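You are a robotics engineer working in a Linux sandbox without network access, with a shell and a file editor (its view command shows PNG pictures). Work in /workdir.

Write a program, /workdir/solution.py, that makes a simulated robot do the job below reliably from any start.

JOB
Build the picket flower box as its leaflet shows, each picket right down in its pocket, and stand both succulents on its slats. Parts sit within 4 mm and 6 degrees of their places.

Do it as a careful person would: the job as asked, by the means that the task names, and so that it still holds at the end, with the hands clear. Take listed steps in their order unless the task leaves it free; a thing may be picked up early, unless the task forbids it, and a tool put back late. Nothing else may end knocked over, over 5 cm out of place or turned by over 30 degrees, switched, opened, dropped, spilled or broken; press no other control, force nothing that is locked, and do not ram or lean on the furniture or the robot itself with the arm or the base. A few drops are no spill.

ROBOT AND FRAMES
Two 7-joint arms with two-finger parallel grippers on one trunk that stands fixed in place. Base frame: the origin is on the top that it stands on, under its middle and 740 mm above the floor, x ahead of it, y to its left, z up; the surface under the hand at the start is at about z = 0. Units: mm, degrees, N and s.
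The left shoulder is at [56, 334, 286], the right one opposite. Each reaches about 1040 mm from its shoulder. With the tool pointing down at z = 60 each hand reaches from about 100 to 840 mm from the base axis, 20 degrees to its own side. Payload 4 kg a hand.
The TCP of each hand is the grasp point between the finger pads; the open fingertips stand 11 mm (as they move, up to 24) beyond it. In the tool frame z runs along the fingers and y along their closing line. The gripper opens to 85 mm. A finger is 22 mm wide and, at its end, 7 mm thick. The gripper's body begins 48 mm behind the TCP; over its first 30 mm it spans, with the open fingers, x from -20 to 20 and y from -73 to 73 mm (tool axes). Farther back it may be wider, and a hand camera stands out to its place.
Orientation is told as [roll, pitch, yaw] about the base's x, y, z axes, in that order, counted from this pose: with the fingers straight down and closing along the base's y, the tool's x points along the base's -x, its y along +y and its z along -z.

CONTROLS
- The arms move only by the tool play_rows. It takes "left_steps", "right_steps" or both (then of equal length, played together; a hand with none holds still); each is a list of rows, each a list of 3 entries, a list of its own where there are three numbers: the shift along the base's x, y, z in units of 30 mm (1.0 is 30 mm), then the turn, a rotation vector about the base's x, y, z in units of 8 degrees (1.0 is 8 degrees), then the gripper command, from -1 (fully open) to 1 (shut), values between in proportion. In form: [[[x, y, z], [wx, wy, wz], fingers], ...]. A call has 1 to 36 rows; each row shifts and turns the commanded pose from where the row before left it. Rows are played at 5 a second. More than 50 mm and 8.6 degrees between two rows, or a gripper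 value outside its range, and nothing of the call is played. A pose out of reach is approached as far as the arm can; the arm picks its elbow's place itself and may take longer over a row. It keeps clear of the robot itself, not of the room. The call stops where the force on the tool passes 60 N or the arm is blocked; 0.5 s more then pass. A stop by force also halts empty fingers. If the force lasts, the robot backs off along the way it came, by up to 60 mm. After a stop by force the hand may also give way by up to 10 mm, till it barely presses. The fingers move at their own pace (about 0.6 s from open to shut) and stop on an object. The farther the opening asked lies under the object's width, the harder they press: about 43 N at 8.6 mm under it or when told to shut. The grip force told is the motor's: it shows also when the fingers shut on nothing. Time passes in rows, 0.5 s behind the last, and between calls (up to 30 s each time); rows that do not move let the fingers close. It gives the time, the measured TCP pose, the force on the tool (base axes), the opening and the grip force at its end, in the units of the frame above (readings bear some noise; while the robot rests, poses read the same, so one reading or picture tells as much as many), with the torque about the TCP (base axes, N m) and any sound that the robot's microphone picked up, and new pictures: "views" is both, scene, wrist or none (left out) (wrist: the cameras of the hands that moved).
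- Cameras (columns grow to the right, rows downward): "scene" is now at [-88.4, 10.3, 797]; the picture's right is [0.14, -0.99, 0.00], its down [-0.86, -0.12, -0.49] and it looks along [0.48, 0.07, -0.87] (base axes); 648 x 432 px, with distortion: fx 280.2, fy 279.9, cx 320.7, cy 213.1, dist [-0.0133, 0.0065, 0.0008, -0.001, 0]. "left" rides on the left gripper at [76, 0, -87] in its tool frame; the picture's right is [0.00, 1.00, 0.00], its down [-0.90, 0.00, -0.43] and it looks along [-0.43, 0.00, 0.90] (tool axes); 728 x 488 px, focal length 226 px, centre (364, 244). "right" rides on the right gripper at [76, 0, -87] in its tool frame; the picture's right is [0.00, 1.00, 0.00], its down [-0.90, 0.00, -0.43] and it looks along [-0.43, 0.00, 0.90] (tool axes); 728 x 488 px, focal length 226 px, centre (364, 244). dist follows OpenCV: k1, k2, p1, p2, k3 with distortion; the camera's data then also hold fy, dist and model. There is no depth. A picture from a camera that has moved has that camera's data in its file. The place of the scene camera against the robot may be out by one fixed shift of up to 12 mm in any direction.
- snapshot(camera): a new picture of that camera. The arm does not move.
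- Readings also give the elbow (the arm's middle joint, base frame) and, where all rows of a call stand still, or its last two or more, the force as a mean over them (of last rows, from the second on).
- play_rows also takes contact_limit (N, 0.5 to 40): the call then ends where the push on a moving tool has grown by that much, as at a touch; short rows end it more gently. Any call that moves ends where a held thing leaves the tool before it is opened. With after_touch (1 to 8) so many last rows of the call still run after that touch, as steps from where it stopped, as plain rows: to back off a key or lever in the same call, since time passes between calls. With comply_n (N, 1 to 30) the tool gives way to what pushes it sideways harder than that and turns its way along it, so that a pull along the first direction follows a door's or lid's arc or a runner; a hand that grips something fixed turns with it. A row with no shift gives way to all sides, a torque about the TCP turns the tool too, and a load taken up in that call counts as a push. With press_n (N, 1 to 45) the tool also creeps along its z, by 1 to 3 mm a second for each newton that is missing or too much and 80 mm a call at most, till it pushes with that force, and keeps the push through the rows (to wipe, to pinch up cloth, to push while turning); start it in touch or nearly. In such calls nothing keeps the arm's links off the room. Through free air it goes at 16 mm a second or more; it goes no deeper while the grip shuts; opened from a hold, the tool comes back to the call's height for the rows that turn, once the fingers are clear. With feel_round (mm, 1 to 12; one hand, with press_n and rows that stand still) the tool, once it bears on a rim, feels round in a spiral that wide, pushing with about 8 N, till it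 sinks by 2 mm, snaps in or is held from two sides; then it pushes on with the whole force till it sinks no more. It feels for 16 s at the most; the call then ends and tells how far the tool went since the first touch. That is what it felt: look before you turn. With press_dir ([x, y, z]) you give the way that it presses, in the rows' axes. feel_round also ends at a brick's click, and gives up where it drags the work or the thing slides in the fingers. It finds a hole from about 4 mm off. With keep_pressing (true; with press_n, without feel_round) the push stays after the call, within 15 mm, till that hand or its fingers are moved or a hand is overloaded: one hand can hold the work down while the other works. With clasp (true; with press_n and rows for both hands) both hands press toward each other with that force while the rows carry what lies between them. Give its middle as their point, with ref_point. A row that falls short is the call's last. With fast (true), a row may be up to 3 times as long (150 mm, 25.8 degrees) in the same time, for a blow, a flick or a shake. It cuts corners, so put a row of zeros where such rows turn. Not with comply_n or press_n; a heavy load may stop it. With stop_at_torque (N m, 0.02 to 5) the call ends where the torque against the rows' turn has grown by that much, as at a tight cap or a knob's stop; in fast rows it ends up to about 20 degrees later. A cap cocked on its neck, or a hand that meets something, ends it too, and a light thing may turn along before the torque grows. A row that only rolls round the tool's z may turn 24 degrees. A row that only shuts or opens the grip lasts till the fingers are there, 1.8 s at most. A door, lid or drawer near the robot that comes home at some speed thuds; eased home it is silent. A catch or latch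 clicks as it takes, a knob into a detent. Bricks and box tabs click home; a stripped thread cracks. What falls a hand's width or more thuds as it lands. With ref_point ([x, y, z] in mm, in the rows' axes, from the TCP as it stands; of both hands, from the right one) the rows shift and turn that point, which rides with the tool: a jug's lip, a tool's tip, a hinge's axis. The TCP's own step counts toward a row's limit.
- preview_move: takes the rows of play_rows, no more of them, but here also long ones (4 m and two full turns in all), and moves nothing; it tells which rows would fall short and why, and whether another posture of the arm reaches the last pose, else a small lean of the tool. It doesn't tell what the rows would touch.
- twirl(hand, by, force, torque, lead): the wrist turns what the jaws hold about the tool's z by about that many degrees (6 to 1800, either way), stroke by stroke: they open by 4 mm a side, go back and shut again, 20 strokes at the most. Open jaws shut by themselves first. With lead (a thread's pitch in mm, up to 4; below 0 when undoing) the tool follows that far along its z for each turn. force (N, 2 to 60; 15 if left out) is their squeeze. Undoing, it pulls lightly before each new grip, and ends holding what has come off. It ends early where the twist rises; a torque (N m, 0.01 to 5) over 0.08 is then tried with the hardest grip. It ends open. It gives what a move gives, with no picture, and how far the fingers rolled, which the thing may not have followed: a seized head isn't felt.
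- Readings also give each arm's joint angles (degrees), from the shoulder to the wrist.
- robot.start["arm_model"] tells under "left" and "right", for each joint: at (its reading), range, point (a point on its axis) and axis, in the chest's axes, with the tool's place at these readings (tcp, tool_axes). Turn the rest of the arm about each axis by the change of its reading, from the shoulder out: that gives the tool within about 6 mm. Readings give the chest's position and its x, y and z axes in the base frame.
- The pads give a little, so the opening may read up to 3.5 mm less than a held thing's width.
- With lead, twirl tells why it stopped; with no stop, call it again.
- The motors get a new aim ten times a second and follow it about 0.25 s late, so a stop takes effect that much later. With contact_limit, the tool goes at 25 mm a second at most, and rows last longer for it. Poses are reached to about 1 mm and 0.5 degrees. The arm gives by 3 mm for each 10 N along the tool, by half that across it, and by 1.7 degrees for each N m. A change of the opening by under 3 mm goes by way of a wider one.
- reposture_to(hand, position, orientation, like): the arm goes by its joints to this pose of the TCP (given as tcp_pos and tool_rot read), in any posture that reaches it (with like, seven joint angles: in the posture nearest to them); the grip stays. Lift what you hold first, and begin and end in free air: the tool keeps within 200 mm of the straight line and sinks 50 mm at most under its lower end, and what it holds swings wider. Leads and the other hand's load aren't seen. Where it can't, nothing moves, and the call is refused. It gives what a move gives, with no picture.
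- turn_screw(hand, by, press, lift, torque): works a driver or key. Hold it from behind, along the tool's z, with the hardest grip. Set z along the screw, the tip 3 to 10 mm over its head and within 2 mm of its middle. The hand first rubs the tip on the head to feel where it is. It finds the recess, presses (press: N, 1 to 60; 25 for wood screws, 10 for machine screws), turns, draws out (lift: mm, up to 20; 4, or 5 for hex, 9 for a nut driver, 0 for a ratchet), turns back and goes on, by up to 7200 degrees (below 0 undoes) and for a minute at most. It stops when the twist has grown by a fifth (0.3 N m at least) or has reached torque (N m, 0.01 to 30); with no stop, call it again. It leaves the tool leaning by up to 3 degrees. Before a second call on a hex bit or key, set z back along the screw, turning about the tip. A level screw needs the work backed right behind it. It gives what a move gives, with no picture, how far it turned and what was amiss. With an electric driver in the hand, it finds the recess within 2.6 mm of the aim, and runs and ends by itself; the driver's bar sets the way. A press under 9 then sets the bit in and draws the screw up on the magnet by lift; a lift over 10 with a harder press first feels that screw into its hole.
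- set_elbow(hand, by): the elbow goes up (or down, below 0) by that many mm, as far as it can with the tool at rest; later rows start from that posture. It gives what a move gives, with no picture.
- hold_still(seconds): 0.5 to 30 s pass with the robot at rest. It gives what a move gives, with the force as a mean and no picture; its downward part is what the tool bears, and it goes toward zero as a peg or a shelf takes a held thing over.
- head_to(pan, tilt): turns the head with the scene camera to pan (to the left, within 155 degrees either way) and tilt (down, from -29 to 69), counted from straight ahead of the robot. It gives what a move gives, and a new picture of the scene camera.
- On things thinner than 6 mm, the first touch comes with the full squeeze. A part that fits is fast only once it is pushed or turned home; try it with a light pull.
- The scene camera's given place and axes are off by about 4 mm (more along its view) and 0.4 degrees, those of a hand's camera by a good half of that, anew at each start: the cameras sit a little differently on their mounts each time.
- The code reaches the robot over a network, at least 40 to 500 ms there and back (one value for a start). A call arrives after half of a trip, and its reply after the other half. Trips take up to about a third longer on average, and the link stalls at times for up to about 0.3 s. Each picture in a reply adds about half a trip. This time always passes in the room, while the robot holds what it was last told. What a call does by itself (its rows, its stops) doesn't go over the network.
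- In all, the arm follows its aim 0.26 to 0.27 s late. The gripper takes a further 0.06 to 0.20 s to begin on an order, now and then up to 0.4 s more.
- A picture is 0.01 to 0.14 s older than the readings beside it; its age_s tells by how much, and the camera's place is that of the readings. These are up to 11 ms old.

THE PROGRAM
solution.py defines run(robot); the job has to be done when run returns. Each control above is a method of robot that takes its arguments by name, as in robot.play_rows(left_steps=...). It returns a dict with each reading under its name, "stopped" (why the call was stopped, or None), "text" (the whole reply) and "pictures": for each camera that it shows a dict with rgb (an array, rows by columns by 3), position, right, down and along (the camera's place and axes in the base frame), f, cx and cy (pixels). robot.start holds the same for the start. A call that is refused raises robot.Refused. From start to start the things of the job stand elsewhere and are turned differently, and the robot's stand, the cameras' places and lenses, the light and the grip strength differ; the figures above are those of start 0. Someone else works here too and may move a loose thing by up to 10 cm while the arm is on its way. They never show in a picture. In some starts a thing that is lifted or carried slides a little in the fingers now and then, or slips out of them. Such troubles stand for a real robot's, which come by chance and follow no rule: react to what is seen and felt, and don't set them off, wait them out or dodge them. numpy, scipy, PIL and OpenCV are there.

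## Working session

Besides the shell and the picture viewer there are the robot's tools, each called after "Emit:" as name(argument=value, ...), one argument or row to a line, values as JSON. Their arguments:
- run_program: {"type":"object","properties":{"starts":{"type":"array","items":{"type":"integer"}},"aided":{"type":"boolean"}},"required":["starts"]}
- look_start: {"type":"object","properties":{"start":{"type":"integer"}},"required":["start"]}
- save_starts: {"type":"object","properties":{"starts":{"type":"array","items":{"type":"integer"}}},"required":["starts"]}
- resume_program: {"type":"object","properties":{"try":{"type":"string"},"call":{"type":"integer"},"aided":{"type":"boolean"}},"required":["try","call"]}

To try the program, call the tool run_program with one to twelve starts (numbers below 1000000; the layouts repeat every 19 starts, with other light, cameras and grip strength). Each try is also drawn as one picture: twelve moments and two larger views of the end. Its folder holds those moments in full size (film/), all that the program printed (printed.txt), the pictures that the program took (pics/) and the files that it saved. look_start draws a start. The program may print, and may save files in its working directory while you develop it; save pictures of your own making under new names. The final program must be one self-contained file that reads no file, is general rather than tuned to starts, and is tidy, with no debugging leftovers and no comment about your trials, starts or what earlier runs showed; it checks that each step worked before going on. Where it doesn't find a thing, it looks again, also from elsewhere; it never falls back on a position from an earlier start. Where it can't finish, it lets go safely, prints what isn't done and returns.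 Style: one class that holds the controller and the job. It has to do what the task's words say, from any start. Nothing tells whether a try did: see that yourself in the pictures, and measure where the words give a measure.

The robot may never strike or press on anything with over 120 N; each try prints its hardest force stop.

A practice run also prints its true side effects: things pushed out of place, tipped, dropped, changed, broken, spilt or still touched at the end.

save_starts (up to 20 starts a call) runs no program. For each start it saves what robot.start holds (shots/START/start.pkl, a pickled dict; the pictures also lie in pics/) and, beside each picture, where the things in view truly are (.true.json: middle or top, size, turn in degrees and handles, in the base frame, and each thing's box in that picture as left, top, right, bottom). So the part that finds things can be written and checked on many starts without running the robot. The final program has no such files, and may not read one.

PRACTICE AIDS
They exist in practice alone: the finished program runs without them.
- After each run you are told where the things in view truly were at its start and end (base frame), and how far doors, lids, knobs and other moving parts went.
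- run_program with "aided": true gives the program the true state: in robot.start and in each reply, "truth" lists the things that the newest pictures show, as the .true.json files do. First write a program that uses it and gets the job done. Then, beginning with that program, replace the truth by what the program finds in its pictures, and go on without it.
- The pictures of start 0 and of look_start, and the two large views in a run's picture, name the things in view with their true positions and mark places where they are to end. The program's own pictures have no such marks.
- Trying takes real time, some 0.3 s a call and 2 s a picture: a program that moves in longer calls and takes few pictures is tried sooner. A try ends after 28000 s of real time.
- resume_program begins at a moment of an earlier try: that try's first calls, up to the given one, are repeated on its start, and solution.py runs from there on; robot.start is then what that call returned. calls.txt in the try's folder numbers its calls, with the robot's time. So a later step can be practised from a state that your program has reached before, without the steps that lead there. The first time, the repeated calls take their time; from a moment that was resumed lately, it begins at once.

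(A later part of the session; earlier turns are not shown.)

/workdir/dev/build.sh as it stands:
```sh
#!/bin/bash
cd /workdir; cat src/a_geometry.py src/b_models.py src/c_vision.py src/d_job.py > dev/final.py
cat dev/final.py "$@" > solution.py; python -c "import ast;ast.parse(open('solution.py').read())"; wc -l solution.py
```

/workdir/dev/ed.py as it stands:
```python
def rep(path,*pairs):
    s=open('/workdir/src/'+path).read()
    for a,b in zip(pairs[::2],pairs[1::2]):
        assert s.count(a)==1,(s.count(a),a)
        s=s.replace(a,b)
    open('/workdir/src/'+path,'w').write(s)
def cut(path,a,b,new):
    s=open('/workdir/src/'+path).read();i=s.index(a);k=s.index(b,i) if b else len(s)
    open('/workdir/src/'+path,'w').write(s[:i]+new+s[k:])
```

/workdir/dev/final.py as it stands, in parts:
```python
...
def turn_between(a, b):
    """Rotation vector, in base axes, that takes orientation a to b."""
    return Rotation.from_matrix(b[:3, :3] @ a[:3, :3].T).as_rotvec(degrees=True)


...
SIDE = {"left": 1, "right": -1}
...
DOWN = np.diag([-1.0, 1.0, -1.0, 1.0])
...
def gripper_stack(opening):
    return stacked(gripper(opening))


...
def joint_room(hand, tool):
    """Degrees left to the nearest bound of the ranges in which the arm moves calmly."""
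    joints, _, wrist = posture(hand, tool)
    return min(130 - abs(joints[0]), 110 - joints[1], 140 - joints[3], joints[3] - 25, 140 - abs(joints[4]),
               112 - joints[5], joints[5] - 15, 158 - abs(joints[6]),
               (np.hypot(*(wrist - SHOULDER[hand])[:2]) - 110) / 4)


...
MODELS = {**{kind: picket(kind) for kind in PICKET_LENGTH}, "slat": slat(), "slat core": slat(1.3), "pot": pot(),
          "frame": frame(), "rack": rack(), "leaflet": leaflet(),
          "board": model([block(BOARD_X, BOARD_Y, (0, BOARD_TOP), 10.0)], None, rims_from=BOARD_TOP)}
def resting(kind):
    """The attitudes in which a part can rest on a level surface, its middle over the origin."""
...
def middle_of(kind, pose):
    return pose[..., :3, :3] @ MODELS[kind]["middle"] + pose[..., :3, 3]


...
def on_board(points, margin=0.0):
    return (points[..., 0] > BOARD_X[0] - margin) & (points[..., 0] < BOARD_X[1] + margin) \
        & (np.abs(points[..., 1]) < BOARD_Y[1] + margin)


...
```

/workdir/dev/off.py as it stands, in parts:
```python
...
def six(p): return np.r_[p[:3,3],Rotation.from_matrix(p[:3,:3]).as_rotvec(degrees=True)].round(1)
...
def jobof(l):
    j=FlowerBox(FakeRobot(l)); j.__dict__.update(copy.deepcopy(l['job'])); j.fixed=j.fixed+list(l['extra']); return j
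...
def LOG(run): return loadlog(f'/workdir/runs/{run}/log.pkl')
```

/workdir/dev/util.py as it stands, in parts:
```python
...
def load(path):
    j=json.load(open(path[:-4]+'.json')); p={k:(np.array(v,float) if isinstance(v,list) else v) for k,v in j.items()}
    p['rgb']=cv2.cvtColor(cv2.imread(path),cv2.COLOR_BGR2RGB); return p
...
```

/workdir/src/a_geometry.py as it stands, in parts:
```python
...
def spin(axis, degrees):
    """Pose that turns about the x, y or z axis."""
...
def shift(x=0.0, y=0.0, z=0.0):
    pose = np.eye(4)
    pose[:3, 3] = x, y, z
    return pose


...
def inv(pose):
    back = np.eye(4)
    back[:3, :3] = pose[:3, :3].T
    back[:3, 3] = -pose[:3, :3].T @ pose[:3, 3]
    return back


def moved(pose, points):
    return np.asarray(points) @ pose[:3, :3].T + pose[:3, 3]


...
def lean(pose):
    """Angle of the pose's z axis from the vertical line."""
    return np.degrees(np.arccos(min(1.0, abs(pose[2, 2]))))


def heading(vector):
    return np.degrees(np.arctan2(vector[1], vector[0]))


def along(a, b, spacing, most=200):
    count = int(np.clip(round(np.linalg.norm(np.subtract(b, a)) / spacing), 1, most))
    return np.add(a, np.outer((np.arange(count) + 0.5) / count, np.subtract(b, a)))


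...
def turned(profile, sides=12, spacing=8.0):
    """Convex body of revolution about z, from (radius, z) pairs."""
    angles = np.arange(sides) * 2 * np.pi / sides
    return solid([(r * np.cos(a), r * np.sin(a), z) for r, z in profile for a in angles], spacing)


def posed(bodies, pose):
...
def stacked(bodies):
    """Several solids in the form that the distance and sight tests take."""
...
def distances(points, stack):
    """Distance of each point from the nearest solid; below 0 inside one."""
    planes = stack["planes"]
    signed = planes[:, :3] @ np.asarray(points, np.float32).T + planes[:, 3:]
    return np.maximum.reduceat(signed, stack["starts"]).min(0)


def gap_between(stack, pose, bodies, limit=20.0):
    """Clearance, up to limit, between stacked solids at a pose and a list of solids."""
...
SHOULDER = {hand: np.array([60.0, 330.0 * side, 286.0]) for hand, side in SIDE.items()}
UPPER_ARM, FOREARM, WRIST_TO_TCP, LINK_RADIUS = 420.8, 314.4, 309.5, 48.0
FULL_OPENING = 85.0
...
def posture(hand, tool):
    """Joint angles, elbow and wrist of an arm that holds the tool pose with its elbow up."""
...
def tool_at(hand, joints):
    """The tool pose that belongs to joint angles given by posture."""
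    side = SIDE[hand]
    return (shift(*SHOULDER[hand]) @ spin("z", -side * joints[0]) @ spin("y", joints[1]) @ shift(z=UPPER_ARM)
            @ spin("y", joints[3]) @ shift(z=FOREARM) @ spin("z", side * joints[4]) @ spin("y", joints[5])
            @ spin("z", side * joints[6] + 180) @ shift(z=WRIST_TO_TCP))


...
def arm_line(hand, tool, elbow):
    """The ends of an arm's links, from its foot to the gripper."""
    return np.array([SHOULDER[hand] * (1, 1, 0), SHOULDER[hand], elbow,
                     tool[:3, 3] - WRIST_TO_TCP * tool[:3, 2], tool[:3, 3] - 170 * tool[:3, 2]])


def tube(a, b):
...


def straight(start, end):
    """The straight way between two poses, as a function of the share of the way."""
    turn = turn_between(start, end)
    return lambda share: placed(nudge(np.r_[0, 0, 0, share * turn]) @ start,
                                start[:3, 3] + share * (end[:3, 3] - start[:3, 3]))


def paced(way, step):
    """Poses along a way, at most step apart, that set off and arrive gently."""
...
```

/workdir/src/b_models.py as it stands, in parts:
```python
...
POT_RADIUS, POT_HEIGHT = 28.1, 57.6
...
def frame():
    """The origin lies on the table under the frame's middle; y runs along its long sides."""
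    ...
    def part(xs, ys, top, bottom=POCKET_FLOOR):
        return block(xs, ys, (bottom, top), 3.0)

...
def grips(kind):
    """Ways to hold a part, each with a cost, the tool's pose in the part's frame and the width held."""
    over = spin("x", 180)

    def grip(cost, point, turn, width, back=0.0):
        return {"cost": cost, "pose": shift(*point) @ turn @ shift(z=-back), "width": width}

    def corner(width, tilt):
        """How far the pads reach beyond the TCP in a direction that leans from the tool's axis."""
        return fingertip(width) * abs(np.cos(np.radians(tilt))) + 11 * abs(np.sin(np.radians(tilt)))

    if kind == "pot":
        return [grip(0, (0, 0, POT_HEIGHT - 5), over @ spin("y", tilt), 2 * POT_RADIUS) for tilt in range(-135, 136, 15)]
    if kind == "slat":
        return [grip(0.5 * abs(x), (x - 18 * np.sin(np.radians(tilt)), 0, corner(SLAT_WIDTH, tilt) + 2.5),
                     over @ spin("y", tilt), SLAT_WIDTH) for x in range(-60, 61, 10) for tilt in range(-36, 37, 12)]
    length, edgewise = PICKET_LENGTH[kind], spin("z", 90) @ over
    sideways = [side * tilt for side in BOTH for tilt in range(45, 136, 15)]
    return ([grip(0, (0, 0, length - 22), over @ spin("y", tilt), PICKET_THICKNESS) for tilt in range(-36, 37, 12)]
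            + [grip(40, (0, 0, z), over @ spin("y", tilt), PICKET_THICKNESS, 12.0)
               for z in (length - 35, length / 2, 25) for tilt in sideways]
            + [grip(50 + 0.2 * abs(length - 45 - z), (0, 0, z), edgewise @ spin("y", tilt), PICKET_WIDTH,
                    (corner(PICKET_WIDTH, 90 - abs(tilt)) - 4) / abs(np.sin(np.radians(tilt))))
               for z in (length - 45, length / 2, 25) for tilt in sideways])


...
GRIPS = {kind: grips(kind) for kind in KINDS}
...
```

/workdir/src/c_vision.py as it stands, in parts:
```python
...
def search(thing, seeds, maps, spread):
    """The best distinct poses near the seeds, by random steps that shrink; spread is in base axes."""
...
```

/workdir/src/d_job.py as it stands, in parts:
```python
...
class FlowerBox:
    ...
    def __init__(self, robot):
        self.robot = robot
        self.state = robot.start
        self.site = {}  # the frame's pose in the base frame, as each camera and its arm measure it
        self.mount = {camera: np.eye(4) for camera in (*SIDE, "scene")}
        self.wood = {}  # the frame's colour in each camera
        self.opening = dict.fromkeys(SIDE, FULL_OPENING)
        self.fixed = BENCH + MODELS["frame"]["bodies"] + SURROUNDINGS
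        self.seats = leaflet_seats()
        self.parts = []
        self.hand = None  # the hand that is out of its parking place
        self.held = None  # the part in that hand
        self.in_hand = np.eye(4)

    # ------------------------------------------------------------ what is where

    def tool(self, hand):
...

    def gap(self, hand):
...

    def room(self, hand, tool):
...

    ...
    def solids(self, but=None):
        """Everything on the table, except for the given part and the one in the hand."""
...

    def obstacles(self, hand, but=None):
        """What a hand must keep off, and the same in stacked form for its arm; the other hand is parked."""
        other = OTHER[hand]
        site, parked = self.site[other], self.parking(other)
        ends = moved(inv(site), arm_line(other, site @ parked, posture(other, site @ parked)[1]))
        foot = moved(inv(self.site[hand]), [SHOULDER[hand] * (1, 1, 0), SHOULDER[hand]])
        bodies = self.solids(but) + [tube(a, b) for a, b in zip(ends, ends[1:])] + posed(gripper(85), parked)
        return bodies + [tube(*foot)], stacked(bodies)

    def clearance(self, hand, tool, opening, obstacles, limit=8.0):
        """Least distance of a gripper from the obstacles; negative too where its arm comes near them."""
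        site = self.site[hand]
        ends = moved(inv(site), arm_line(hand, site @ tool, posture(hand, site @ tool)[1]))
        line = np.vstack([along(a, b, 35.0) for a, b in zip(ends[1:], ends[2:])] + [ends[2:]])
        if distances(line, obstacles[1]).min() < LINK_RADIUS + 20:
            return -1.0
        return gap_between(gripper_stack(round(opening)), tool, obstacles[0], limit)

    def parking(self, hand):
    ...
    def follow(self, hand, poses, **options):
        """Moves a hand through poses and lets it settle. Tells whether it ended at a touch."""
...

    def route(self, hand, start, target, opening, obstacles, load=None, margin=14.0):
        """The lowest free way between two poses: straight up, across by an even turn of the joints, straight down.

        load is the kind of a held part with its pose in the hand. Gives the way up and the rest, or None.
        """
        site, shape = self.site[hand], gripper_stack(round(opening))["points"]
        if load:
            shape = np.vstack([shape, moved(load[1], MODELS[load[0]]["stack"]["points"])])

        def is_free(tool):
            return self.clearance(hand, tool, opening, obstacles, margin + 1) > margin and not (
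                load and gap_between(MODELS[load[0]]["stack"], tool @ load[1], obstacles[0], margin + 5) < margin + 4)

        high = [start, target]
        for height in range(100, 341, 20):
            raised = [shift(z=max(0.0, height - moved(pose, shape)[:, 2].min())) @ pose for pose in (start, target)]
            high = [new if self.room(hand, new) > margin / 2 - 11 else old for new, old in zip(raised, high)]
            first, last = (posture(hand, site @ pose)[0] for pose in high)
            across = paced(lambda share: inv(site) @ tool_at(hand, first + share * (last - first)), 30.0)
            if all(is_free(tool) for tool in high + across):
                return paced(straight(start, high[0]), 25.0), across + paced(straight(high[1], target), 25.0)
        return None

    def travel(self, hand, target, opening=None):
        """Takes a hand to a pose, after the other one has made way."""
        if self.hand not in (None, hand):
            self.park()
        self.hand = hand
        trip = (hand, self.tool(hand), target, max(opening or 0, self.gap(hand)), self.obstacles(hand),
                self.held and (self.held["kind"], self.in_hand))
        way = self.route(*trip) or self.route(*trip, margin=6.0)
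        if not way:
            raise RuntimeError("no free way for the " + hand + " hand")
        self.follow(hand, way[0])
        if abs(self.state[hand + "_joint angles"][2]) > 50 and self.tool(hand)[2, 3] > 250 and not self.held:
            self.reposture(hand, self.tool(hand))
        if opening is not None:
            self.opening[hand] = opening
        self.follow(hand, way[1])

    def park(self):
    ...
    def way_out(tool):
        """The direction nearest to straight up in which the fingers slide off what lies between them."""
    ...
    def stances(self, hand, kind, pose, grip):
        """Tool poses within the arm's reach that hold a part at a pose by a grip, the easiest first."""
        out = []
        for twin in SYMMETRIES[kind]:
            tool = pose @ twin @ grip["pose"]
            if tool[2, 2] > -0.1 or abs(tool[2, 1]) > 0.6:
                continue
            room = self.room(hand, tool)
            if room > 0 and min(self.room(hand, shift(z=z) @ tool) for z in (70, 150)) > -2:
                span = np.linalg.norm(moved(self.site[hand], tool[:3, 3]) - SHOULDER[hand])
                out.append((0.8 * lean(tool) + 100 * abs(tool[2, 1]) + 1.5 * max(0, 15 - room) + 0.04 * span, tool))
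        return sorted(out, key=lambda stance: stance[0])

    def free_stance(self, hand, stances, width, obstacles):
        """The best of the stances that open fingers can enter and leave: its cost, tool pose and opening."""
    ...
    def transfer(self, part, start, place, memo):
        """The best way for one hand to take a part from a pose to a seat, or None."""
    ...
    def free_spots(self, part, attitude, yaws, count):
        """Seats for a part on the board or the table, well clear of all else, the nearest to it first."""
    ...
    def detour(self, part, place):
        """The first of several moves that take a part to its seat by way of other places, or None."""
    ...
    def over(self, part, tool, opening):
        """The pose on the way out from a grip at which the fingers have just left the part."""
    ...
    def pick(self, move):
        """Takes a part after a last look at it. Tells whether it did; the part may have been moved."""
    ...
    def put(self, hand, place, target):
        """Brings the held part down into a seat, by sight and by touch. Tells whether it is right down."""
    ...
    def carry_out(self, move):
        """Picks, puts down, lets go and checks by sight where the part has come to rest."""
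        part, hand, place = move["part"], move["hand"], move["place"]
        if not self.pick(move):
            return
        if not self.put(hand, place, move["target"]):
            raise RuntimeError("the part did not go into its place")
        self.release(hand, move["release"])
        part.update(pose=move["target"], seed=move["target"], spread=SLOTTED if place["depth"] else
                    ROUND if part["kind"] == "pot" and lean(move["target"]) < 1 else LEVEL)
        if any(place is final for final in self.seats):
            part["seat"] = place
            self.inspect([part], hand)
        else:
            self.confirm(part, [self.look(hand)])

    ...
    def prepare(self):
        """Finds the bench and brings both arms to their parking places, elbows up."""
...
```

```bash
cd /workdir; cat > /tmp/e2.py <<'EOF'
exec(open('/workdir/dev/ed.py').read())
rep('a_geometry.py','''def straight(start, end):''','''def column(hand):
    """The room round an arm's foot that the robot keeps its grippers out of, in the base frame."""
    return posed([turned([(78, 0), (78, 330)], 16, 20.0)], shift(*SHOULDER[hand][:2]))


def straight(start, end):''')
rep('b_models.py','''        return [grip(0, (0, 0, POT_HEIGHT - 5), over @ spin("y", tilt), 2 * POT_RADIUS) for tilt in range(-135, 136, 15)]
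''','''        return ([grip(0, (0, 0, POT_HEIGHT - 5), over @ spin("y", tilt), 2 * POT_RADIUS)
                 for tilt in range(-135, 136, 15)]
                + [grip(80, (0, 0, 12), over @ spin("y", side * tilt), 44.5)
                   for side in BOTH for tilt in range(45, 121, 15)])
''')
rep('d_job.py','''        foot = moved(inv(self.site[hand]), [SHOULDER[hand] * (1, 1, 0), SHOULDER[hand]])
''','','''        return bodies + [tube(*foot)], stacked(bodies)''','''        return bodies + posed(column(hand) + column(other), inv(self.site[hand])), stacked(bodies)''',
'''        self.in_hand = np.eye(4)

    # ---''','''        self.in_hand = np.eye(4)
        self.setbacks = []  # hands with tool poses at which taking or putting a part has failed

    # ---''',
'''                out.append((0.8 * lean(tool) + 100 * abs(tool[2, 1]) + 1.5 * max(0, 15 - room) + 0.04 * span, tool))
''','''                failures = sum(which == hand and np.abs((pose - tool)[:3] * (40, 40, 40, 1)).max() < 14
                               for which, pose in self.setbacks)
                out.append((0.8 * lean(tool) + 100 * abs(tool[2, 1]) + 1.5 * max(0, 15 - room) + 0.04 * span
                            + 30 * failures ** 2, tool))
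''',
'''        if not self.pick(move):
            return
        if not self.put(hand, place, move["target"]):
            raise RuntimeError("the part did not go into its place")
''','''        self.setbacks.append((hand, part["pose"] @ move["grip"]))
        if not self.pick(move):
            return
        self.setbacks[-1] = (hand, move["target"] @ move["grip"])
        if not self.put(hand, place, move["target"]):
            raise RuntimeError("the part did not go into its place")
        self.setbacks.pop()
''')
EOF
python /tmp/e2.py; sed -i 's/for which, pose in self.setbacks)/for which, failed in self.setbacks)/; s/np.abs((pose - tool)\[:3\] \* (40/np.abs((failed - tool)[:3] * (40/' src/d_job.py
cat > /tmp/t.py <<'EOF'
exec(open('/workdir/dev/off.py').read())
def show(m): return None if not m else '%s cost %.0f grip %s lean %.0f open %.0f to %s'%(m['hand'],m['cost'],six(m['grip']),lean(m['part']['pose']@m['grip']),m['opening'],six(m['target']))
for run,i in (('009_start12',-1),('009_start16',-1),('009_start18',12),('009_start14',12)):
    l=LOG(run)[i];j=jobof(l);j.setbacks=[];j.held=None
    for p in j.parts:
        if p['kind']=='pot' and lean(p['pose'])>20:
            print(run,six(j.site['right']@p['pose']),'axis',(j.site['right']@p['pose'])[:3,2].round(2))
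            for step in range(4):
                t=time.time();m=j.transfer(p,p['pose'],j.seats[-1],{}) or j.detour(p,j.seats[-1]);print('   ',show(m),'%.0fs'%(time.time()-t))
                if not m or m['place'] is j.seats[-1]: break
                p['pose']=m['target']
EOF
python /tmp/t.py
```

```text
009_start12 [ 177.7 -392.7   18.6  112.     4.  -136.8] axis [-1.  -0.1  0.2]
    None 1s
009_start16 [ 183.8 -279.9   18.6 -112.7    2.7  137.6] axis [-1.   0.1  0.2]
    None 2s
009_start18 [ 181.6 -370.3   18.6 -113.6    0.8  138.8] axis [-1.   0.   0.2]
    None 1s
009_start14 [ 192.8 -244.6   18.6  -97.5   26.9  119.1] axis [-0.8  0.5  0.2]
    None 3s
```

```bash
cd /workdir; sed -i 's/over @ spin("y", side \* tilt), 44.5)/over @ spin("y", side * tilt), 44.5, 9.0)/' src/b_models.py; python /tmp/t.py
cat > /tmp/t2.py <<'EOF'
exec(open('/workdir/dev/off.py').read())
for run,i in (('009_start12',-1),('009_start16',-1),('009_start18',12),('009_start14',12)):
    l=LOG(run)[i];j=jobof(l);j.setbacks=[];j.held=None
    for p in j.parts:
        if p['kind']=='pot' and lean(p['pose'])>20:
            print(run)
            for hand in SIDE:
              ob=j.obstacles(hand,p);ob2=(ob[0][:-2],ob[1])
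              for gi,g in enumerate(GRIPS['pot']):
                for c,tool in j.stances(hand,'pot',p['pose'],g):
                    cl=j.clearance(hand,tool,g['width']+9,ob2)
                    if cl<0.5: continue
                    d=min(np.hypot(*(moved(j.site[hand]@shift(*o*j.way_out(tool))@tool,gripper_stack(round(g['width']+9))['points'])[:,:2]-SHOULDER['right'][:2]).T).min() for o in (0,50,100))
                    if abs(tool[2,1])<.3: print('  ',hand,gi,'cost %.0f lean %.0f roll %.2f clear %.1f coldist %.0f'%(c,lean(tool),tool[2,1],cl,d))
EOF
python /tmp/t2.py
```

```text
009_start12 [ 177.7 -392.7   18.6  112.     4.  -136.8] axis [-1.  -0.1  0.2]
    None 2s
009_start16 [ 183.8 -279.9   18.6 -112.7    2.7  137.6] axis [-1.   0.1  0.2]
    None 5s
009_start18 [ 181.6 -370.3   18.6 -113.6    0.8  138.8] axis [-1.   0.   0.2]
    None 3s
009_start14 [ 192.8 -244.6   18.6  -97.5   26.9  119.1] axis [-0.8  0.5  0.2]
    None 3s
009_start12
   right 1 cost 65 lean 41 roll -0.00 clear 8.0 coldist 52
   right 24 cost 53 lean 41 roll -0.00 clear 5.2 coldist 93
009_start16
   left 18 cost 83 lean 56 roll 0.00 clear 8.0 coldist 52
   left 18 cost 109 lean 58 roll -0.25 clear 0.7 coldist 54
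   left 22 cost 36 lean 11 roll -0.00 clear 7.7 coldist 98
   left 28 cost 36 lean 11 roll 0.00 clear 2.7 coldist 56
   right 1 cost 64 lean 41 roll -0.00 clear 8.0 coldist 52
   right 24 cost 52 lean 41 roll -0.00 clear 5.2 coldist 96
009_start18
   right 1 cost 64 lean 41 roll -0.00 clear 8.0 coldist 51
   right 24 cost 52 lean 41 roll -0.00 clear 5.2 coldist 95
009_start14
   left 4 cost 71 lean 15 roll 0.25 clear 1.2 coldist 86
   left 14 cost 71 lean 15 roll -0.25 clear 1.2 coldist 86
```

```bash
cd /workdir; cat > /tmp/e2.py <<'EOF'
exec(open('/workdir/dev/ed.py').read())
rep('a_geometry.py','[(78, 0), (78, 330)]','[(66, 0), (66, 330)]')
rep('d_job.py','''        trip = (hand, self.tool(hand), target, max(opening or 0, self.gap(hand)), self.obstacles(hand),
''','''        trip = (hand, self.tool(hand), target, self.gap(hand) if opening is None else opening, self.obstacles(hand),
''','''        self.follow(hand, way[0])
''','''        self.opening[hand] = min(self.opening[hand], trip[3])
        self.follow(hand, way[0])
''','''            if self.room(hand, show) > -2 and self.route(hand, self.parking(hand), take[1], FULL_OPENING, memo[hand]) \\
''','''            over = self.over({**part, "pose": start}, *take[1:])
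            if self.room(hand, show) > -2 and self.route(hand, self.parking(hand), over, take[2], memo[hand]) \\
''')
EOF
python /tmp/e2.py; python /tmp/t.py
```

```text
009_start12 [ 177.7 -392.7   18.6  112.     4.  -136.8] axis [-1.  -0.1  0.2]
    None 2s
009_start16 [ 183.8 -279.9   18.6 -112.7    2.7  137.6] axis [-1.   0.1  0.2]
    None 5s
009_start18 [ 181.6 -370.3   18.6 -113.6    0.8  138.8] axis [-1.   0.   0.2]
    None 3s
009_start14 [ 192.8 -244.6   18.6  -97.5   26.9  119.1] axis [-0.8  0.5  0.2]
    None 3s
```

```bash
cd /workdir; cat > /tmp/t2.py <<'EOF'
exec(open('/workdir/dev/off.py').read())
for run,i,hand,gi in (('009_start12',-1,'right',24),('009_start14',12,'left',4)):
    l=LOG(run)[i];j=jobof(l);j.setbacks=[];j.held=None
    for p in j.parts:
        if p['kind']=='pot' and lean(p['pose'])>20:
            print(run);ob=j.obstacles(hand,p);g=GRIPS['pot'][gi]
            st=j.stances(hand,'pot',p['pose'],g);tk=j.free_stance(hand,st,g['width'],ob);print(tk and (tk[0],six(tk[1]),tk[2]))
            for c,tool in st:
                print(c,[round(j.clearance(hand,shift(*o*j.way_out(tool))@tool,g['width']+9,ob),1) for o in (0,12,25,40,60,85,110,140)])
            if not tk: continue
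            ov=j.over(p,*tk[1:]);print('route',bool(j.route(hand,j.parking(hand),ov,tk[2],ob)),[round(j.clearance(hand,shift(z=z)@ov,tk[2],ob,30),1) for z in (0,30,60,100,150)],[round(j.room(hand,shift(z=z)@ov),1) for z in (0,30,60,100,150)])
            spots=j.free_spots(p,resting('pot')[1],range(0,360,45),32)
            for s in spots[:12]:
                lv=j.free_stance(hand,j.stances(hand,'pot',s['pose'],g),g['width'],ob);m=j.transfer(p,p['pose'],s,{})
                print(middle_of('pot',s['pose']),s['pose'][:2,2],lv and round(lv[0]),m and m['cost'])
EOF
python /tmp/t2.py
```

```text
009_start12
(np.float64(63.83382314055274), array([-145.1, -292.7,   27.7,  167. ,    5.7,  -63.1]), 62.5)
53.38301732094726 [5.2, 8.0, 8.0, 8.0, 8.0, 8.0, 8.0, 8.0]
74.64428958081 [-2.9, 8.0, 8.0, 8.0, 8.0, 8.0, 8.0, 8.0]
83.14146687520417 [-2.9, 8.0, 8.0, 8.0, 8.0, 8.0, 8.0, 8.0]
101.0071861761085 [-9.4, 1.0, 8.0, 8.0, 8.0, 8.0, 8.0, 8.0]
110.44532652801445 [-1.0, -1.0, -1.0, -1.0, -1.0, -1.0, 8.0, 8.0]
route True [22.5, 23.3, 23.8, 24.6, 20.5] [np.float64(9.5), np.float64(10.5), np.float64(12.0), np.float64(14.6), np.float64(19.0)]
[ -74.  -320.    37.7] [0. 1.] 57 None
[ -74.  -320.    37.7] [-0. -1.] None None
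[ -26.  -320.    37.7] [1. 0.] None None
[ -26.  -320.    37.7] [0.7 0.7] None None
[ -26.  -320.    37.7] [-0.7  0.7] 58 None
[ -26.  -320.    37.7] [-1.  0.] 58 None
[ -26.  -320.    37.7] [-0.7 -0.7] 58 None
[ -26.  -320.    37.7] [ 0.7 -0.7] None None
[  22.  -320.    37.7] [0. 1.] 59 None
[  22.  -320.    37.7] [-0. -1.] None None
[-170.  -280.    25.7] [0. 1.] 70 None
[-170.  -280.    25.7] [-0. -1.] None None
009_start14
None
27.36272696987021 [-1.0, -1.0, -1.0, -1.0, -1.0, -1.0, -1.0, -1.0]
61.88282489477625 [-1.0, -1.0, -1.0, -1.0, -1.0, -1.0, -1.0, -1.0]
71.22713515113678 [1.2, 8.0, 8.0, 8.0, 8.0, 8.0, 8.0, 8.0]
97.02034774803461 [-1.0, -1.0, -1.0, -1.0, -1.0, -1.0, -1.0, -1.0]
114.42513200252655 [-6.1, 4.3, 8.0, 8.0, 8.0, 8.0, 8.0, 8.0]
```

```bash
cd /workdir; cat > /tmp/e2.py <<'EOF'
exec(open('/workdir/dev/ed.py').read())
cut('a_geometry.py','def column(hand):','def straight(','''def crowds_column(points):
    """Whether points of a gripper, in the base frame, lie in the room that the robot keeps free round its arms' feet."""
    low = points[points[:, 2] < 330]
    return any((np.hypot(*(low - shoulder)[:, :2].T) < 80).any() for shoulder in SHOULDER.values())


''')
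rep('d_job.py','''        bodies = self.solids(but) + [tube(a, b)''','''        foot = moved(inv(self.site[hand]), [SHOULDER[hand] * (1, 1, 0), SHOULDER[hand]])
        bodies = self.solids(but) + [tube(a, b)''','''        return bodies + posed(column(hand) + column(other), inv(self.site[hand])), stacked(bodies)''','''        return bodies + [tube(*foot)], stacked(bodies)''',
'''        if distances(line, obstacles[1]).min() < LINK_RADIUS + 20:
            return -1.0
        return gap_between(gripper_stack(round(opening)), tool, obstacles[0], limit)
''','''        shape = gripper_stack(round(opening))
        if distances(line, obstacles[1]).min() < LINK_RADIUS + 20 or crowds_column(moved(site @ tool, shape["points"])):
            return -1.0
        return gap_between(shape, tool, obstacles[0], limit)
''','''    def route(self, hand, start, target, opening, obstacles, load=None, margin=14.0):''','''    def route(self, hand, start, target, opening, obstacles, load=None):''',
'''        def is_free(tool):
''','''        def is_free(tool, margin):
''','''        high = [start, target]
        for height in range(100, 341, 20):
            raised = [shift(z=max(0.0, height - moved(pose, shape)[:, 2].min())) @ pose for pose in (start, target)]
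            high = [new if self.room(hand, new) > margin / 2 - 11 else old for new, old in zip(raised, high)]
            first, last = (posture(hand, site @ pose)[0] for pose in high)
            across = paced(lambda share: inv(site) @ tool_at(hand, first + share * (last - first)), 30.0)
            if all(is_free(tool) for tool in high + across):
                return paced(straight(start, high[0]), 25.0), across + paced(straight(high[1], target), 25.0)
        return None
''','''        for margin in (14.0, 6.0):
            high = [start, target]
            for height in range(100, 341, 20):
                raised = [shift(z=max(0.0, height - moved(pose, shape)[:, 2].min())) @ pose for pose in (start, target)]
                high = [new if self.room(hand, new) > margin / 2 - 11 else old for new, old in zip(raised, high)]
                first, last = (posture(hand, site @ pose)[0] for pose in high)
                across = paced(lambda share: inv(site) @ tool_at(hand, first + share * (last - first)), 30.0)
                if all(is_free(tool, margin) for tool in high + across):
                    return paced(straight(start, high[0]), 25.0), across + paced(straight(high[1], target), 25.0)
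        return None
''','''        trip = (hand, self.tool(hand), target, self.gap(hand) if opening is None else opening, self.obstacles(hand),
                self.held and (self.held["kind"], self.in_hand))
        way = self.route(*trip) or self.route(*trip, margin=6.0)
''','''        way = self.route(hand, self.tool(hand), target, self.gap(hand) if opening is None else opening,
                         self.obstacles(hand), self.held and (self.held["kind"], self.in_hand))
''','''        self.opening[hand] = min(self.opening[hand], trip[3])
''','''        if opening is not None:
            self.opening[hand] = min(self.opening[hand], opening)
''')
EOF
python /tmp/e2.py; python /tmp/t.py; grep -n "left.*pot\|pot.*left" runs/009_start14/trace.txt | grep pick | sed -e 's/  */ /g' | cut -c1-250
```

```text
009_start12 [ 177.7 -392.7   18.6  112.     4.  -136.8] axis [-1.  -0.1  0.2]
    right cost 205 grip [-7.8 -0.   7.5  0.  60.  -0. ] lean 41 open 62 to [ -74.  -355.3   30.6  -60.8   60.8   74.3] 3s
    left cost 141 grip [ -0.    0.   52.6   0.  120.    0. ] lean 19 open 74 to [ -74. -440.   -0.    0.    0. -105.] 2s
    right cost 58 grip [  0.    0.   52.6 155.9 -90.   -0. ] lean 0 open 74 to [  0. -40.  80.   0.   0.  30.] 1s
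009_start16 [ 183.8 -279.9   18.6 -112.7    2.7  137.6] axis [-1.   0.1  0.2]
    right cost 204 grip [-7.8  0.   7.5  0.  60.  -0. ] lean 41 open 62 to [  -1.  -345.    30.6  -89.2   36.9  108.9] 8s
    left cost 122 grip [  0.    0.   52.6 155.9   0.   90. ] lean 19 open 74 to [ -74. -320.   12.    0.   -0. -150.] 4s
    left cost 78 grip [   0.     0.    52.6 -175.   -23.   -23. ] lean 15 open 74 to [  -0.  -40.   80.    0.   -0. -165.] 1s
009_start18 [ 181.6 -370.3   18.6 -113.6    0.8  138.8] axis [-1.   0.   0.2]
    right cost 200 grip [-7.8  0.   7.5  0.  60.  -0. ] lean 41 open 62 to [  -1.  -345.    30.6  -89.2   36.9  108.9] 3s
    left cost 115 grip [ -0.    0.   52.6   0.  120.    0. ] lean 19 open 74 to [  -0.  -40.   80.    0.   -0. -150.] 0s
009_start14 [ 192.8 -244.6   18.6  -97.5   26.9  119.1] axis [-0.8  0.5  0.2]
    None 2s
419: 369 pick(move(left <pot [-122.4 -194.8 18.6 -97.5 26.9 119.1] L> cost 102 grip [ 50.8 -0. -13.6 -0. -75. 0. ] open 74/74 to [ -1. -295. 30.6 89.2 36.9 -108.9])) -> True gap 55.6
```

```bash
cd /workdir; cat > /tmp/tail2.py <<'EOF'

def SCRIPT(job):
    job.prepare(); rng=np.random.default_rng(0); out=[]
    for hand in ('right','left'):
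        back=inv(job.site[hand])
        job.travel(hand, back@shift(300,-330 if hand=='right' else -100,300)@spin('z',180 if hand=='right' else 90)@DOWN, 65.)
        now=job.site[hand]@job.tool(hand); n=0
        while n<(260 if hand=='right' else 140):
            a=rng.uniform(-80,110);r=rng.uniform(50,150)
            tool=shift(60+r*np.cos(np.radians(a)),-330+r*np.sin(np.radians(a)),rng.uniform(25,110))@spin('z',rng.uniform(0,360))@spin('y',rng.uniform(-55,55))@spin('x',rng.uniform(-15,15))@DOWN
            if joint_room(hand,tool)<5: continue
            op=int(rng.choice([30,65,85]))
            d=np.hypot(*(moved(tool,gripper_stack(op)['points'])[:,:2]-(60,-330)).T).min()
            if not 40<d<95: continue
            rows=[[((tool[:3,3]-now[:3,3])/30).tolist(),(turn_between(now,tool)/8).tolist(),1-2*op/85]]
            res=job.robot.r.preview_move(**{hand+'_steps':rows}); n+=1
            out.append((hand,tool,op,d,res['text']))
        job.park()
    pickle.dump(out,open('prev.pkl','wb'))
EOF
dev/build.sh dev/tail.py /tmp/tail2.py
```

```text
1689 solution.py
```

Emit:
run_program(
  starts=[0],
  aided=true,
)

```text
start 0: the program ran to its end; ended at 65 s after 416 calls; force stops 0; side effects: none; picture: runs/010_start0/film.png
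truly, at the start (base frame, mm): pot slat middle [280.0, 445.0, 19.0], turned 0.0 degrees; potted succulent middle [205.0, -272.0, 48.0], turned 17.0 degrees; pot slat middle [280.0, 385.0, 19.0], turned 0.0 degrees; potted succulent middle [343.0, -273.0, 48.0], turned 2.0 degrees; tall green picket middle [426.0, 305.0, 97.0], turned -90.0 degrees; tall green picket middle [426.0, -105.0, 97.0], turned -90.0 degrees; bare pine picket middle [368.0, 305.0, 83.0], turned -90.0 degrees; bare pine picket middle [368.0, -105.0, 83.0], turned -90.0 degrees; bare pine picket middle [252.0, 305.0, 83.0], turned -90.0 degrees; bare pine picket middle [310.0, -105.0, 83.0], turned -90.0 degrees; short white picket middle [194.0, 305.0, 70.0], turned -90.0 degrees; short white picket middle [310.0, 305.0, 70.0], turned -90.0 degrees; short white picket middle [194.0, -105.0, 70.0], turned -90.0 degrees; short white picket middle [252.0, -105.0, 70.0], turned -90.0 degrees; flower box frame middle [265.0, 100.0, 43.0], turned -90.0 degrees; flower box leaflet middle [580.0, 100.0, 133.0], turned -90.0 degrees
truly, at the end (base frame, mm): pot slat middle [280.0, 445.0, 19.0], turned 0.0 degrees; potted succulent middle [205.0, -272.0, 48.0], turned 17.0 degrees; pot slat middle [280.0, 385.0, 19.0], turned 0.0 degrees; potted succulent middle [343.0, -273.0, 48.0], turned 2.0 degrees; tall green picket middle [426.0, 305.0, 97.0], turned -90.0 degrees; tall green picket middle [426.0, -105.0, 97.0], turned -90.0 degrees; bare pine picket middle [368.0, 305.0, 83.0], turned -90.0 degrees; bare pine picket middle [368.0, -105.0, 83.0], turned -90.0 degrees; bare pine picket middle [252.0, 305.0, 83.0], turned -90.0 degrees; bare pine picket middle [310.0, -105.0, 83.0], turned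 -90.0 degrees; short white picket middle [194.0, 305.0, 70.0], turned -90.0 degrees; short white picket middle [310.0, 305.0, 70.0], turned -90.0 degrees; short white picket middle [194.0, -105.0, 70.0], turned -90.0 degrees; short white picket middle [252.0, -105.0, 70.0], turned -90.0 degrees

calls 16 clock 64.8 probes 0
```

```bash
cd /workdir; cat > /tmp/t2.py <<'EOF'
exec(open('/workdir/dev/off.py').read())
import re,collections
D=pickle.load(open('runs/010_start0/prev.pkl','rb'))
print(collections.Counter(re.sub(r'[-\d.]+','#',t)[:170] for *_,t in D).most_common(6))
for hand in SIDE:
    for lo in range(40,95,5):
        s=[t for h,tool,op,d,t in D if h==hand and lo<=d<lo+5]
        print(hand,lo,len(s),sum('body' in t or 'meet' in t for t in s),end=' | ')
    print()
EOF
python /tmp/t2.py
```

```text
[('every row is in reach', 291), ("right hand would fall short: row # (row #: the arm would meet the robot's body; short by # mm and # degrees; no clear posture reaches the last pose from here; it does wit", 34), ("left hand would fall short: row # (row #: the arm would meet the robot's body; short by # mm and # degrees; no clear posture reaches the last pose from here; it does with", 24), ('left hand would fall short: row # (row #: the arm would meet the other arm; short by # mm and # degrees; no clear posture reaches the last pose from here; it does with th', 16), ("right hand would fall short: row # (row #: the arm would meet the robot's body; short by # mm and # degrees; no clear posture reaches the last pose from here)", 10), ("right hand would fall short: row # (row #: the arm would meet the robot's body; short by # mm and # degrees; another posture of the arm reaches the last pose)", 9)]
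left 40 15 13 | left 45 16 14 | left 50 12 7 | left 55 18 9 | left 60 16 1 | left 65 12 1 | left 70 15 5 | left 75 11 0 | left 80 11 2 | left 85 5 3 | left 90 9 1 | 
right 40 9 9 | right 45 15 15 | right 50 11 7 | right 55 11 6 | right 60 19 4 | right 65 29 3 | right 70 29 4 | right 75 22 2 | right 80 41 1 | right 85 34 0 | right 90 40 2 | 
```

```bash
cd /workdir; cat > /tmp/t2.py <<'EOF'
exec(open('/workdir/dev/off.py').read())
import re,collections
D=pickle.load(open('runs/010_start0/prev.pkl','rb'))
for h,tool,op,d,t in sorted(D,key=lambda x:x[3]):
    if d<60 or 'body' not in t: continue
    P=gripper_stack(op)['points'];W=moved(tool,P);r=np.hypot(*(W[:,:2]-(60,-330)).T);i=r.argmin()
    print(h,op,round(d),P[i].round(),round(W[i,2]),re.search(r'short by (\S+) mm and (\S+)',t).groups(),posture(h,tool)[0].round(),'other' if 'another' in t else '')
EOF
python /tmp/t2.py
```

```text
right 85 60 [-11.  42.  11.] 96 ('17.0', '4.0') [ 63.  42.   0. 133.  -1.  55. -11.] 
left 30 61 [-8. 27. 13.] 86 ('15.0', '6.0') [ 70.  46.   0. 102. -72.  44. -56.] 
right 85 61 [-11. -50.  11.] 87 ('5.0', '1.0') [ -5.  43.   0. 131.   9.  58.  -6.] 
right 30 61 [-8. 28. 10.] 22 ('30.0', '5.0') [  8.  57.   0. 133. -19.  45.  15.] other
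right 65 63 [-11. -32.  18.] 53 ('150.0', '55.0') [119.  47.   0. 131.   4.  51.   7.] other
right 85 66 [-11. -42.  11.] 38 ('87.0', '23.0') [ 76.  56.   0. 129.  -1.  49.   8.] other
right 30 68 [-14.  45. -23.] 62 ('11.0', '4.0') [-75.  55.   0. 133. -21.  46.  -6.] 
right 85 69 [-11. -42.  11.] 39 ('112.0', '37.0') [102.  54.   0. 128.   3.  50.  12.] 
left 65 71 [-20. -38. -22.] 63 ('10.0', '3.0') [ 76.  69.   0.  40. -13.  77. -96.] 
right 85 72 [-11. -50.  11.] 71 ('4.0', '2.0') [103.  43.   0. 134.  20.  52. -10.] 
right 65 74 [-11.  32.  18.] 69 ('8.0', '2.0') [101.  44.   0. 132.   2.  52. -11.] 
right 65 74 [-11. -32.  18.] 101 ('132.0', '47.0') [107.  38.   0. 131.  -1.  59.  10.] 
right 65 75 [-11. -32.  18.] 30 ('116.0', '36.0') [107.  50.   0. 130.   1.  47.   4.] 
right 30 77 [-11. -15.  24.] 38 ('25.0', '8.0') [100.  53.   0. 124.   1.  57.   3.] 
right 65 79 [-11. -40.  18.] 43 ('44.0', '18.0') [113.  49.   0. 129.  15.  51.   4.] 
right 30 81 [-11. -22.  24.] 36 ('66.0', '25.0') [120.  52.   0. 127.  12.  53.   9.] 
left 30 89 [ 8. 28. 10.] 97 ('111.0', '29.0') [ 119.   60.    0.   74.   50.   79. -139.] other
right 30 91 [-11. -22.  24.] 94 ('31.0', '13.0') [105.  44.   0. 123.   8.  66.  10.] 
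left 30 91 [-11. -22.  24.] 80 ('80.0', '33.0') [108.  39.   0. 119. 106.  30.  23.] 
right 30 93 [-11. -22.  24.] 52 ('31.0', '12.0') [110.  47.   0. 131.  19.  52.  -6.] 
```

```bash
cd /workdir; sed -i 's/\[:, :2\].T) < 80).any()/[:, :2].T) < 70).any()/' src/a_geometry.py; python /tmp/t.py | tail -4
cat > /tmp/t2.py <<'EOF'
exec(open('/workdir/dev/off.py').read())
# coverage: lying pots at random places on the right side, box complete
l=LOG('009_start12')[-1];j=jobof(l);j.setbacks=[];j.held=None
p=[p for p in j.parts if p['kind']=='pot' and lean(p['pose'])>20][0]
rng=np.random.default_rng(int(sys.argv[1]));n=0;others=j.solids(p)
while n<int(sys.argv[2]):
    x,y=rng.uniform(110,260),rng.uniform(-520,-200);up=rng.random()<.25
    pose=inv(j.site['right'])@shift(x,y)@spin('z',rng.uniform(0,360))@resting('pot')[0 if up else 1]
    pts=moved(pose,MODELS['pot']['stack']['points'][::10])
    if on_board(pts,-10).all(): pose=shift(z=12)@pose
    if gap_between(MODELS['pot']['stack'],shift(z=1)@pose,others)<0 or np.hypot(x-60,y+330)<85: continue
    n+=1;p['pose']=pose;t=time.time();m=j.transfer(p,p['pose'],j.seats[-1],{}) or j.detour(p,j.seats[-1])
    print('%.0f %.0f r%.0f'%(x,y,np.hypot(x-60,y+330)),'up' if up else '%.0f'%heading(pose[:3,2]),m and (m['hand'],round(m['cost']),m['width']),'%.0fs'%(time.time()-t),flush=True)
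EOF
python /tmp/t2.py 0 25 > /tmp/o1 & python /tmp/t2.py 1 25 > /tmp/o2; wait; paste /tmp/o1 /tmp/o2 | column -t -s$'\t'
```

```text
    right cost 200 grip [-7.8  0.   7.5  0.  60.  -0. ] lean 41 open 62 to [  -1.  -345.    30.6  -89.2   36.9  108.9] 4s
    left cost 115 grip [ -0.    0.   52.6   0.  120.    0. ] lean 19 open 74 to [  -0.  -40.   80.    0.   -0. -150.] 0s
009_start14 [ 192.8 -244.6   18.6  -97.5   26.9  119.1] axis [-0.8  0.5  0.2]
    None 3sbash: column: command not found
```

```bash
cd /workdir; paste /tmp/o1 /tmp/o2; cat > /tmp/t3.py <<'EOF'
exec(open('/workdir/dev/off.py').read())
l=LOG('009_start14')[12];j=jobof(l);j.setbacks=[];j.held=None
p=[p for p in j.parts if p['kind']=='pot' and lean(p['pose'])>20][0]
hand='left';ob=j.obstacles(hand,p)
for gi in (4,14,22,23,28,29):
  g=GRIPS['pot'][gi]
  for c,tool in j.stances(hand,'pot',p['pose'],g)[:2]:
    d=[round(np.hypot(*(moved(j.site[hand]@shift(*o*j.way_out(tool))@tool,gripper_stack(round(g['width']+9))['points'])[:,:2]-SHOULDER['right'][:2]).T).min()) for o in (0,50,100)]
    print(gi,round(c),round(lean(tool)),d,[round(j.clearance(hand,shift(*o*j.way_out(tool))@tool,g['width']+9,ob),1) for o in (0,12,25,40,60,85,110,140)])
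print([ (q['kind'],q['pose'][:3,3].round()) for q in j.parts if q['pose'][1,3]<-150])
EOF
python /tmp/t3.py
```

```text
114 -480 r160 -127 ('right', 145, 56.2) 0s	157 -385 r111 147 ('right', 109, 56.2) 3s
169 -235 r144 up ('left', 81, 56.2) 1s	192 -511 r224 -166 ('right', 89, 56.2) 4s
123 -254 r99 86 ('right', 148, 56.2) 0s	159 -268 r117 163 ('left', 216, 44.5) 4s
178 -265 r134 up ('left', 82, 56.2) 1s	130 -391 r93 up ('right', 108, 56.2) 3s
171 -456 r168 up ('right', 99, 56.2) 0s	134 -210 r141 42 ('left', 53, 56.2) 5s
155 -305 r98 up ('left', 84, 56.2) 1s	132 -258 r102 -77 None 1s
165 -486 r188 -26 ('right', 159, 56.2) 0s	139 -263 r103 up ('left', 82, 56.2) 1s
112 -244 r101 -16 None 2s	151 -518 r209 -101 ('right', 146, 56.2) 0s
132 -209 r141 -64 None 2s	166 -419 r138 64 ('right', 212, 44.5) 4s
150 -348 r92 -25 ('right', 133, 56.2) 1s	169 -518 r218 151 ('right', 80, 56.2) 3s
218 -515 r243 -176 ('right', 115, 56.2) 4s	149 -276 r104 46 None 2s
162 -382 r114 -158 None 1s	177 -402 r138 up ('right', 106, 56.2) 1s
149 -443 r143 81 ('right', 110, 56.2) 3s	153 -419 r129 -153 ('left', 262, 44.5) 3s
129 -428 r119 -161 ('right', 213, 44.5) 4s	154 -249 r124 up ('left', 82, 56.2) 1s
171 -229 r150 up ('left', 57, 56.2) 1s	138 -394 r101 up ('right', 106, 56.2) 3s
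172 -254 r135 up ('left', 82, 56.2) 1s	169 -208 r163 -110 None 2s
167 -382 r119 -9 ('right', 150, 56.2) 2s	140 -204 r150 129 ('left', 88, 56.2) 6s
157 -462 r164 -68 ('right', 175, 56.2) 0s	113 -423 r107 94 ('right', 201, 44.5) 3s
158 -460 r163 70 ('right', 187, 44.5) 4s	164 -277 r117 up ('left', 83, 56.2) 1s
140 -261 r105 -4 ('left', 128, 56.2) 3s	166 -367 r112 up ('left', 118, 56.2) 0s
137 -212 r141 173 ('left', 77, 56.2) 4s	115 -460 r141 -155 ('right', 160, 56.2) 0s
120 -253 r98 117 None 2s	134 -215 r136 up ('left', 80, 56.2) 1s
164 -386 r119 40 None 2s	117 -464 r146 up ('right', 104, 56.2) 0s
171 -520 r220 -53 ('right', 147, 56.2) 0s	128 -405 r101 up ('right', 107, 56.2) 3s
128 -221 r129 -64 None 2s	149 -435 r138 35 ('left', 135, 56.2) 0s
4 27 4 [71, 71, 71] [-1.0, -1.0, -1.0, -1.0, -1.0, -1.0, -1.0, -1.0]
4 62 15 [54, 41, 29] [-1.0, -1.0, -1.0, -1.0, -1.0, -1.0, -1.0, -1.0]
14 27 4 [71, 71, 71] [-1.0, -1.0, -1.0, -1.0, -1.0, -1.0, -1.0, -1.0]
14 62 15 [54, 41, 29] [-1.0, -1.0, -1.0, -1.0, -1.0, -1.0, -1.0, -1.0]
22 35 11 [94, 94, 94] [-1.0, -1.0, 8.0, 8.0, 8.0, 8.0, 8.0, 8.0]
22 66 19 [108, 119, 130] [-6.0, -4.7, -4.1, 0.6, 8.0, 8.0, 8.0, 8.0]
23 47 26 [103, 103, 103] [-1.0, -1.0, -2.9, 0.5, 6.9, 8.0, 8.0, 8.0]
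23 75 30 [114, 124, 135] [-1.0, -1.0, -1.0, -7.6, -3.7, 8.0, 8.0, 8.0]
28 35 11 [93, 93, 93] [-1.0, -1.0, 8.0, 8.0, 8.0, 8.0, 8.0, 8.0]
28 66 19 [50, 38, 27] [-1.0, -1.0, -1.0, -1.0, -1.0, -1.0, -1.0, -1.0]
29 50 26 [103, 103, 103] [-1.0, -1.0, -2.9, 0.5, 6.9, 8.0, 8.0, 8.0]
[('green', array([ 161., -205.,   12.])), ('pine', array([  44., -205.,   12.])), ('pine', array([ 103., -205.,   12.])), ('white', array([ -72., -204.,   12.])), ('white', array([ -14., -204.,   12.])), ('pot', array([  75., -315.,   12.])), ('pot', array([-122., -195.,   19.]))]
```

```bash
cd /workdir; grep -n "crowds_column(points" -A4 src/a_geometry.py | tail -2; cat > /tmp/t2.py <<'EOF'
exec(open('/workdir/dev/off.py').read())
import re
D=pickle.load(open('runs/010_start0/prev.pkl','rb'));j=jobof(LOG('010_start0')[-1]);hand='left';site=j.site[hand];j.fixed=j.fixed[:1];ob=j.obstacles(hand)
R=[]
for h,tool,op,d,t in D:
    if h!='left' or d<62: continue
    ends = moved(inv(site), arm_line(hand, tool, posture(hand, tool)[1]))
    line = np.vstack([along(a, b, 35.0) for a, b in zip(ends[1:], ends[2:])] + [ends[2:]])
    s=re.search(r'short by (\S+) mm',t)
    R.append((round(float(distances(line,ob[1]).min())),round(gap_between(gripper_stack(op),inv(site)@tool,ob[0][1:-1],60)),s and ('A' if 'other arm' in t else 'B')+s.group(1)))
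print(' '.join('%d/%d:%s'%(a,b,c or '-') for a,b,c in sorted(R,key=lambda r:r[0])))
EOF
python /tmp/t2.py
```

```text
268-    return any((np.hypot(*(low - shoulder)[:, :2].T) < 70).any() for shoulder in SHOULDER.values())
269-
21/31:A155.0 22/28:A181.0 26/34:A48.0 29/10:A58.0 30/21:A127.0 32/52:- 35/8:- 40/37:- 43/19:A170.0 44/19:- 49/14:- 53/29:A189.0 53/14:- 54/17:- 55/25:- 61/17:- 62/32:A228.0 62/9:- 63/14:- 63/26:- 68/23:- 68/28:- 69/11:- 69/18:- 71/15:- 72/29:- 73/20:- 74/26:- 76/19:- 77/35:- 81/33:- 82/10:- 90/13:- 90/23:- 90/20:- 91/18:B10.0 91/31:- 91/27:- 93/26:- 95/28:- 96/50:- 97/10:- 98/23:- 100/14:- 101/25:- 101/30:- 101/14:A160.0 103/40:- 104/25:- 106/32:- 110/24:- 112/31:- 112/24:- 115/32:- 115/28:- 117/19:- 117/42:- 121/30:- 122/18:- 122/35:- 124/28:- 124/31:- 125/21:- 133/31:- 134/21:- 135/41:- 136/44:- 138/31:- 138/28:B111.0 144/41:- 149/29:- 151/35:- 159/41:- 167/24:- 180/36:B80.0
```

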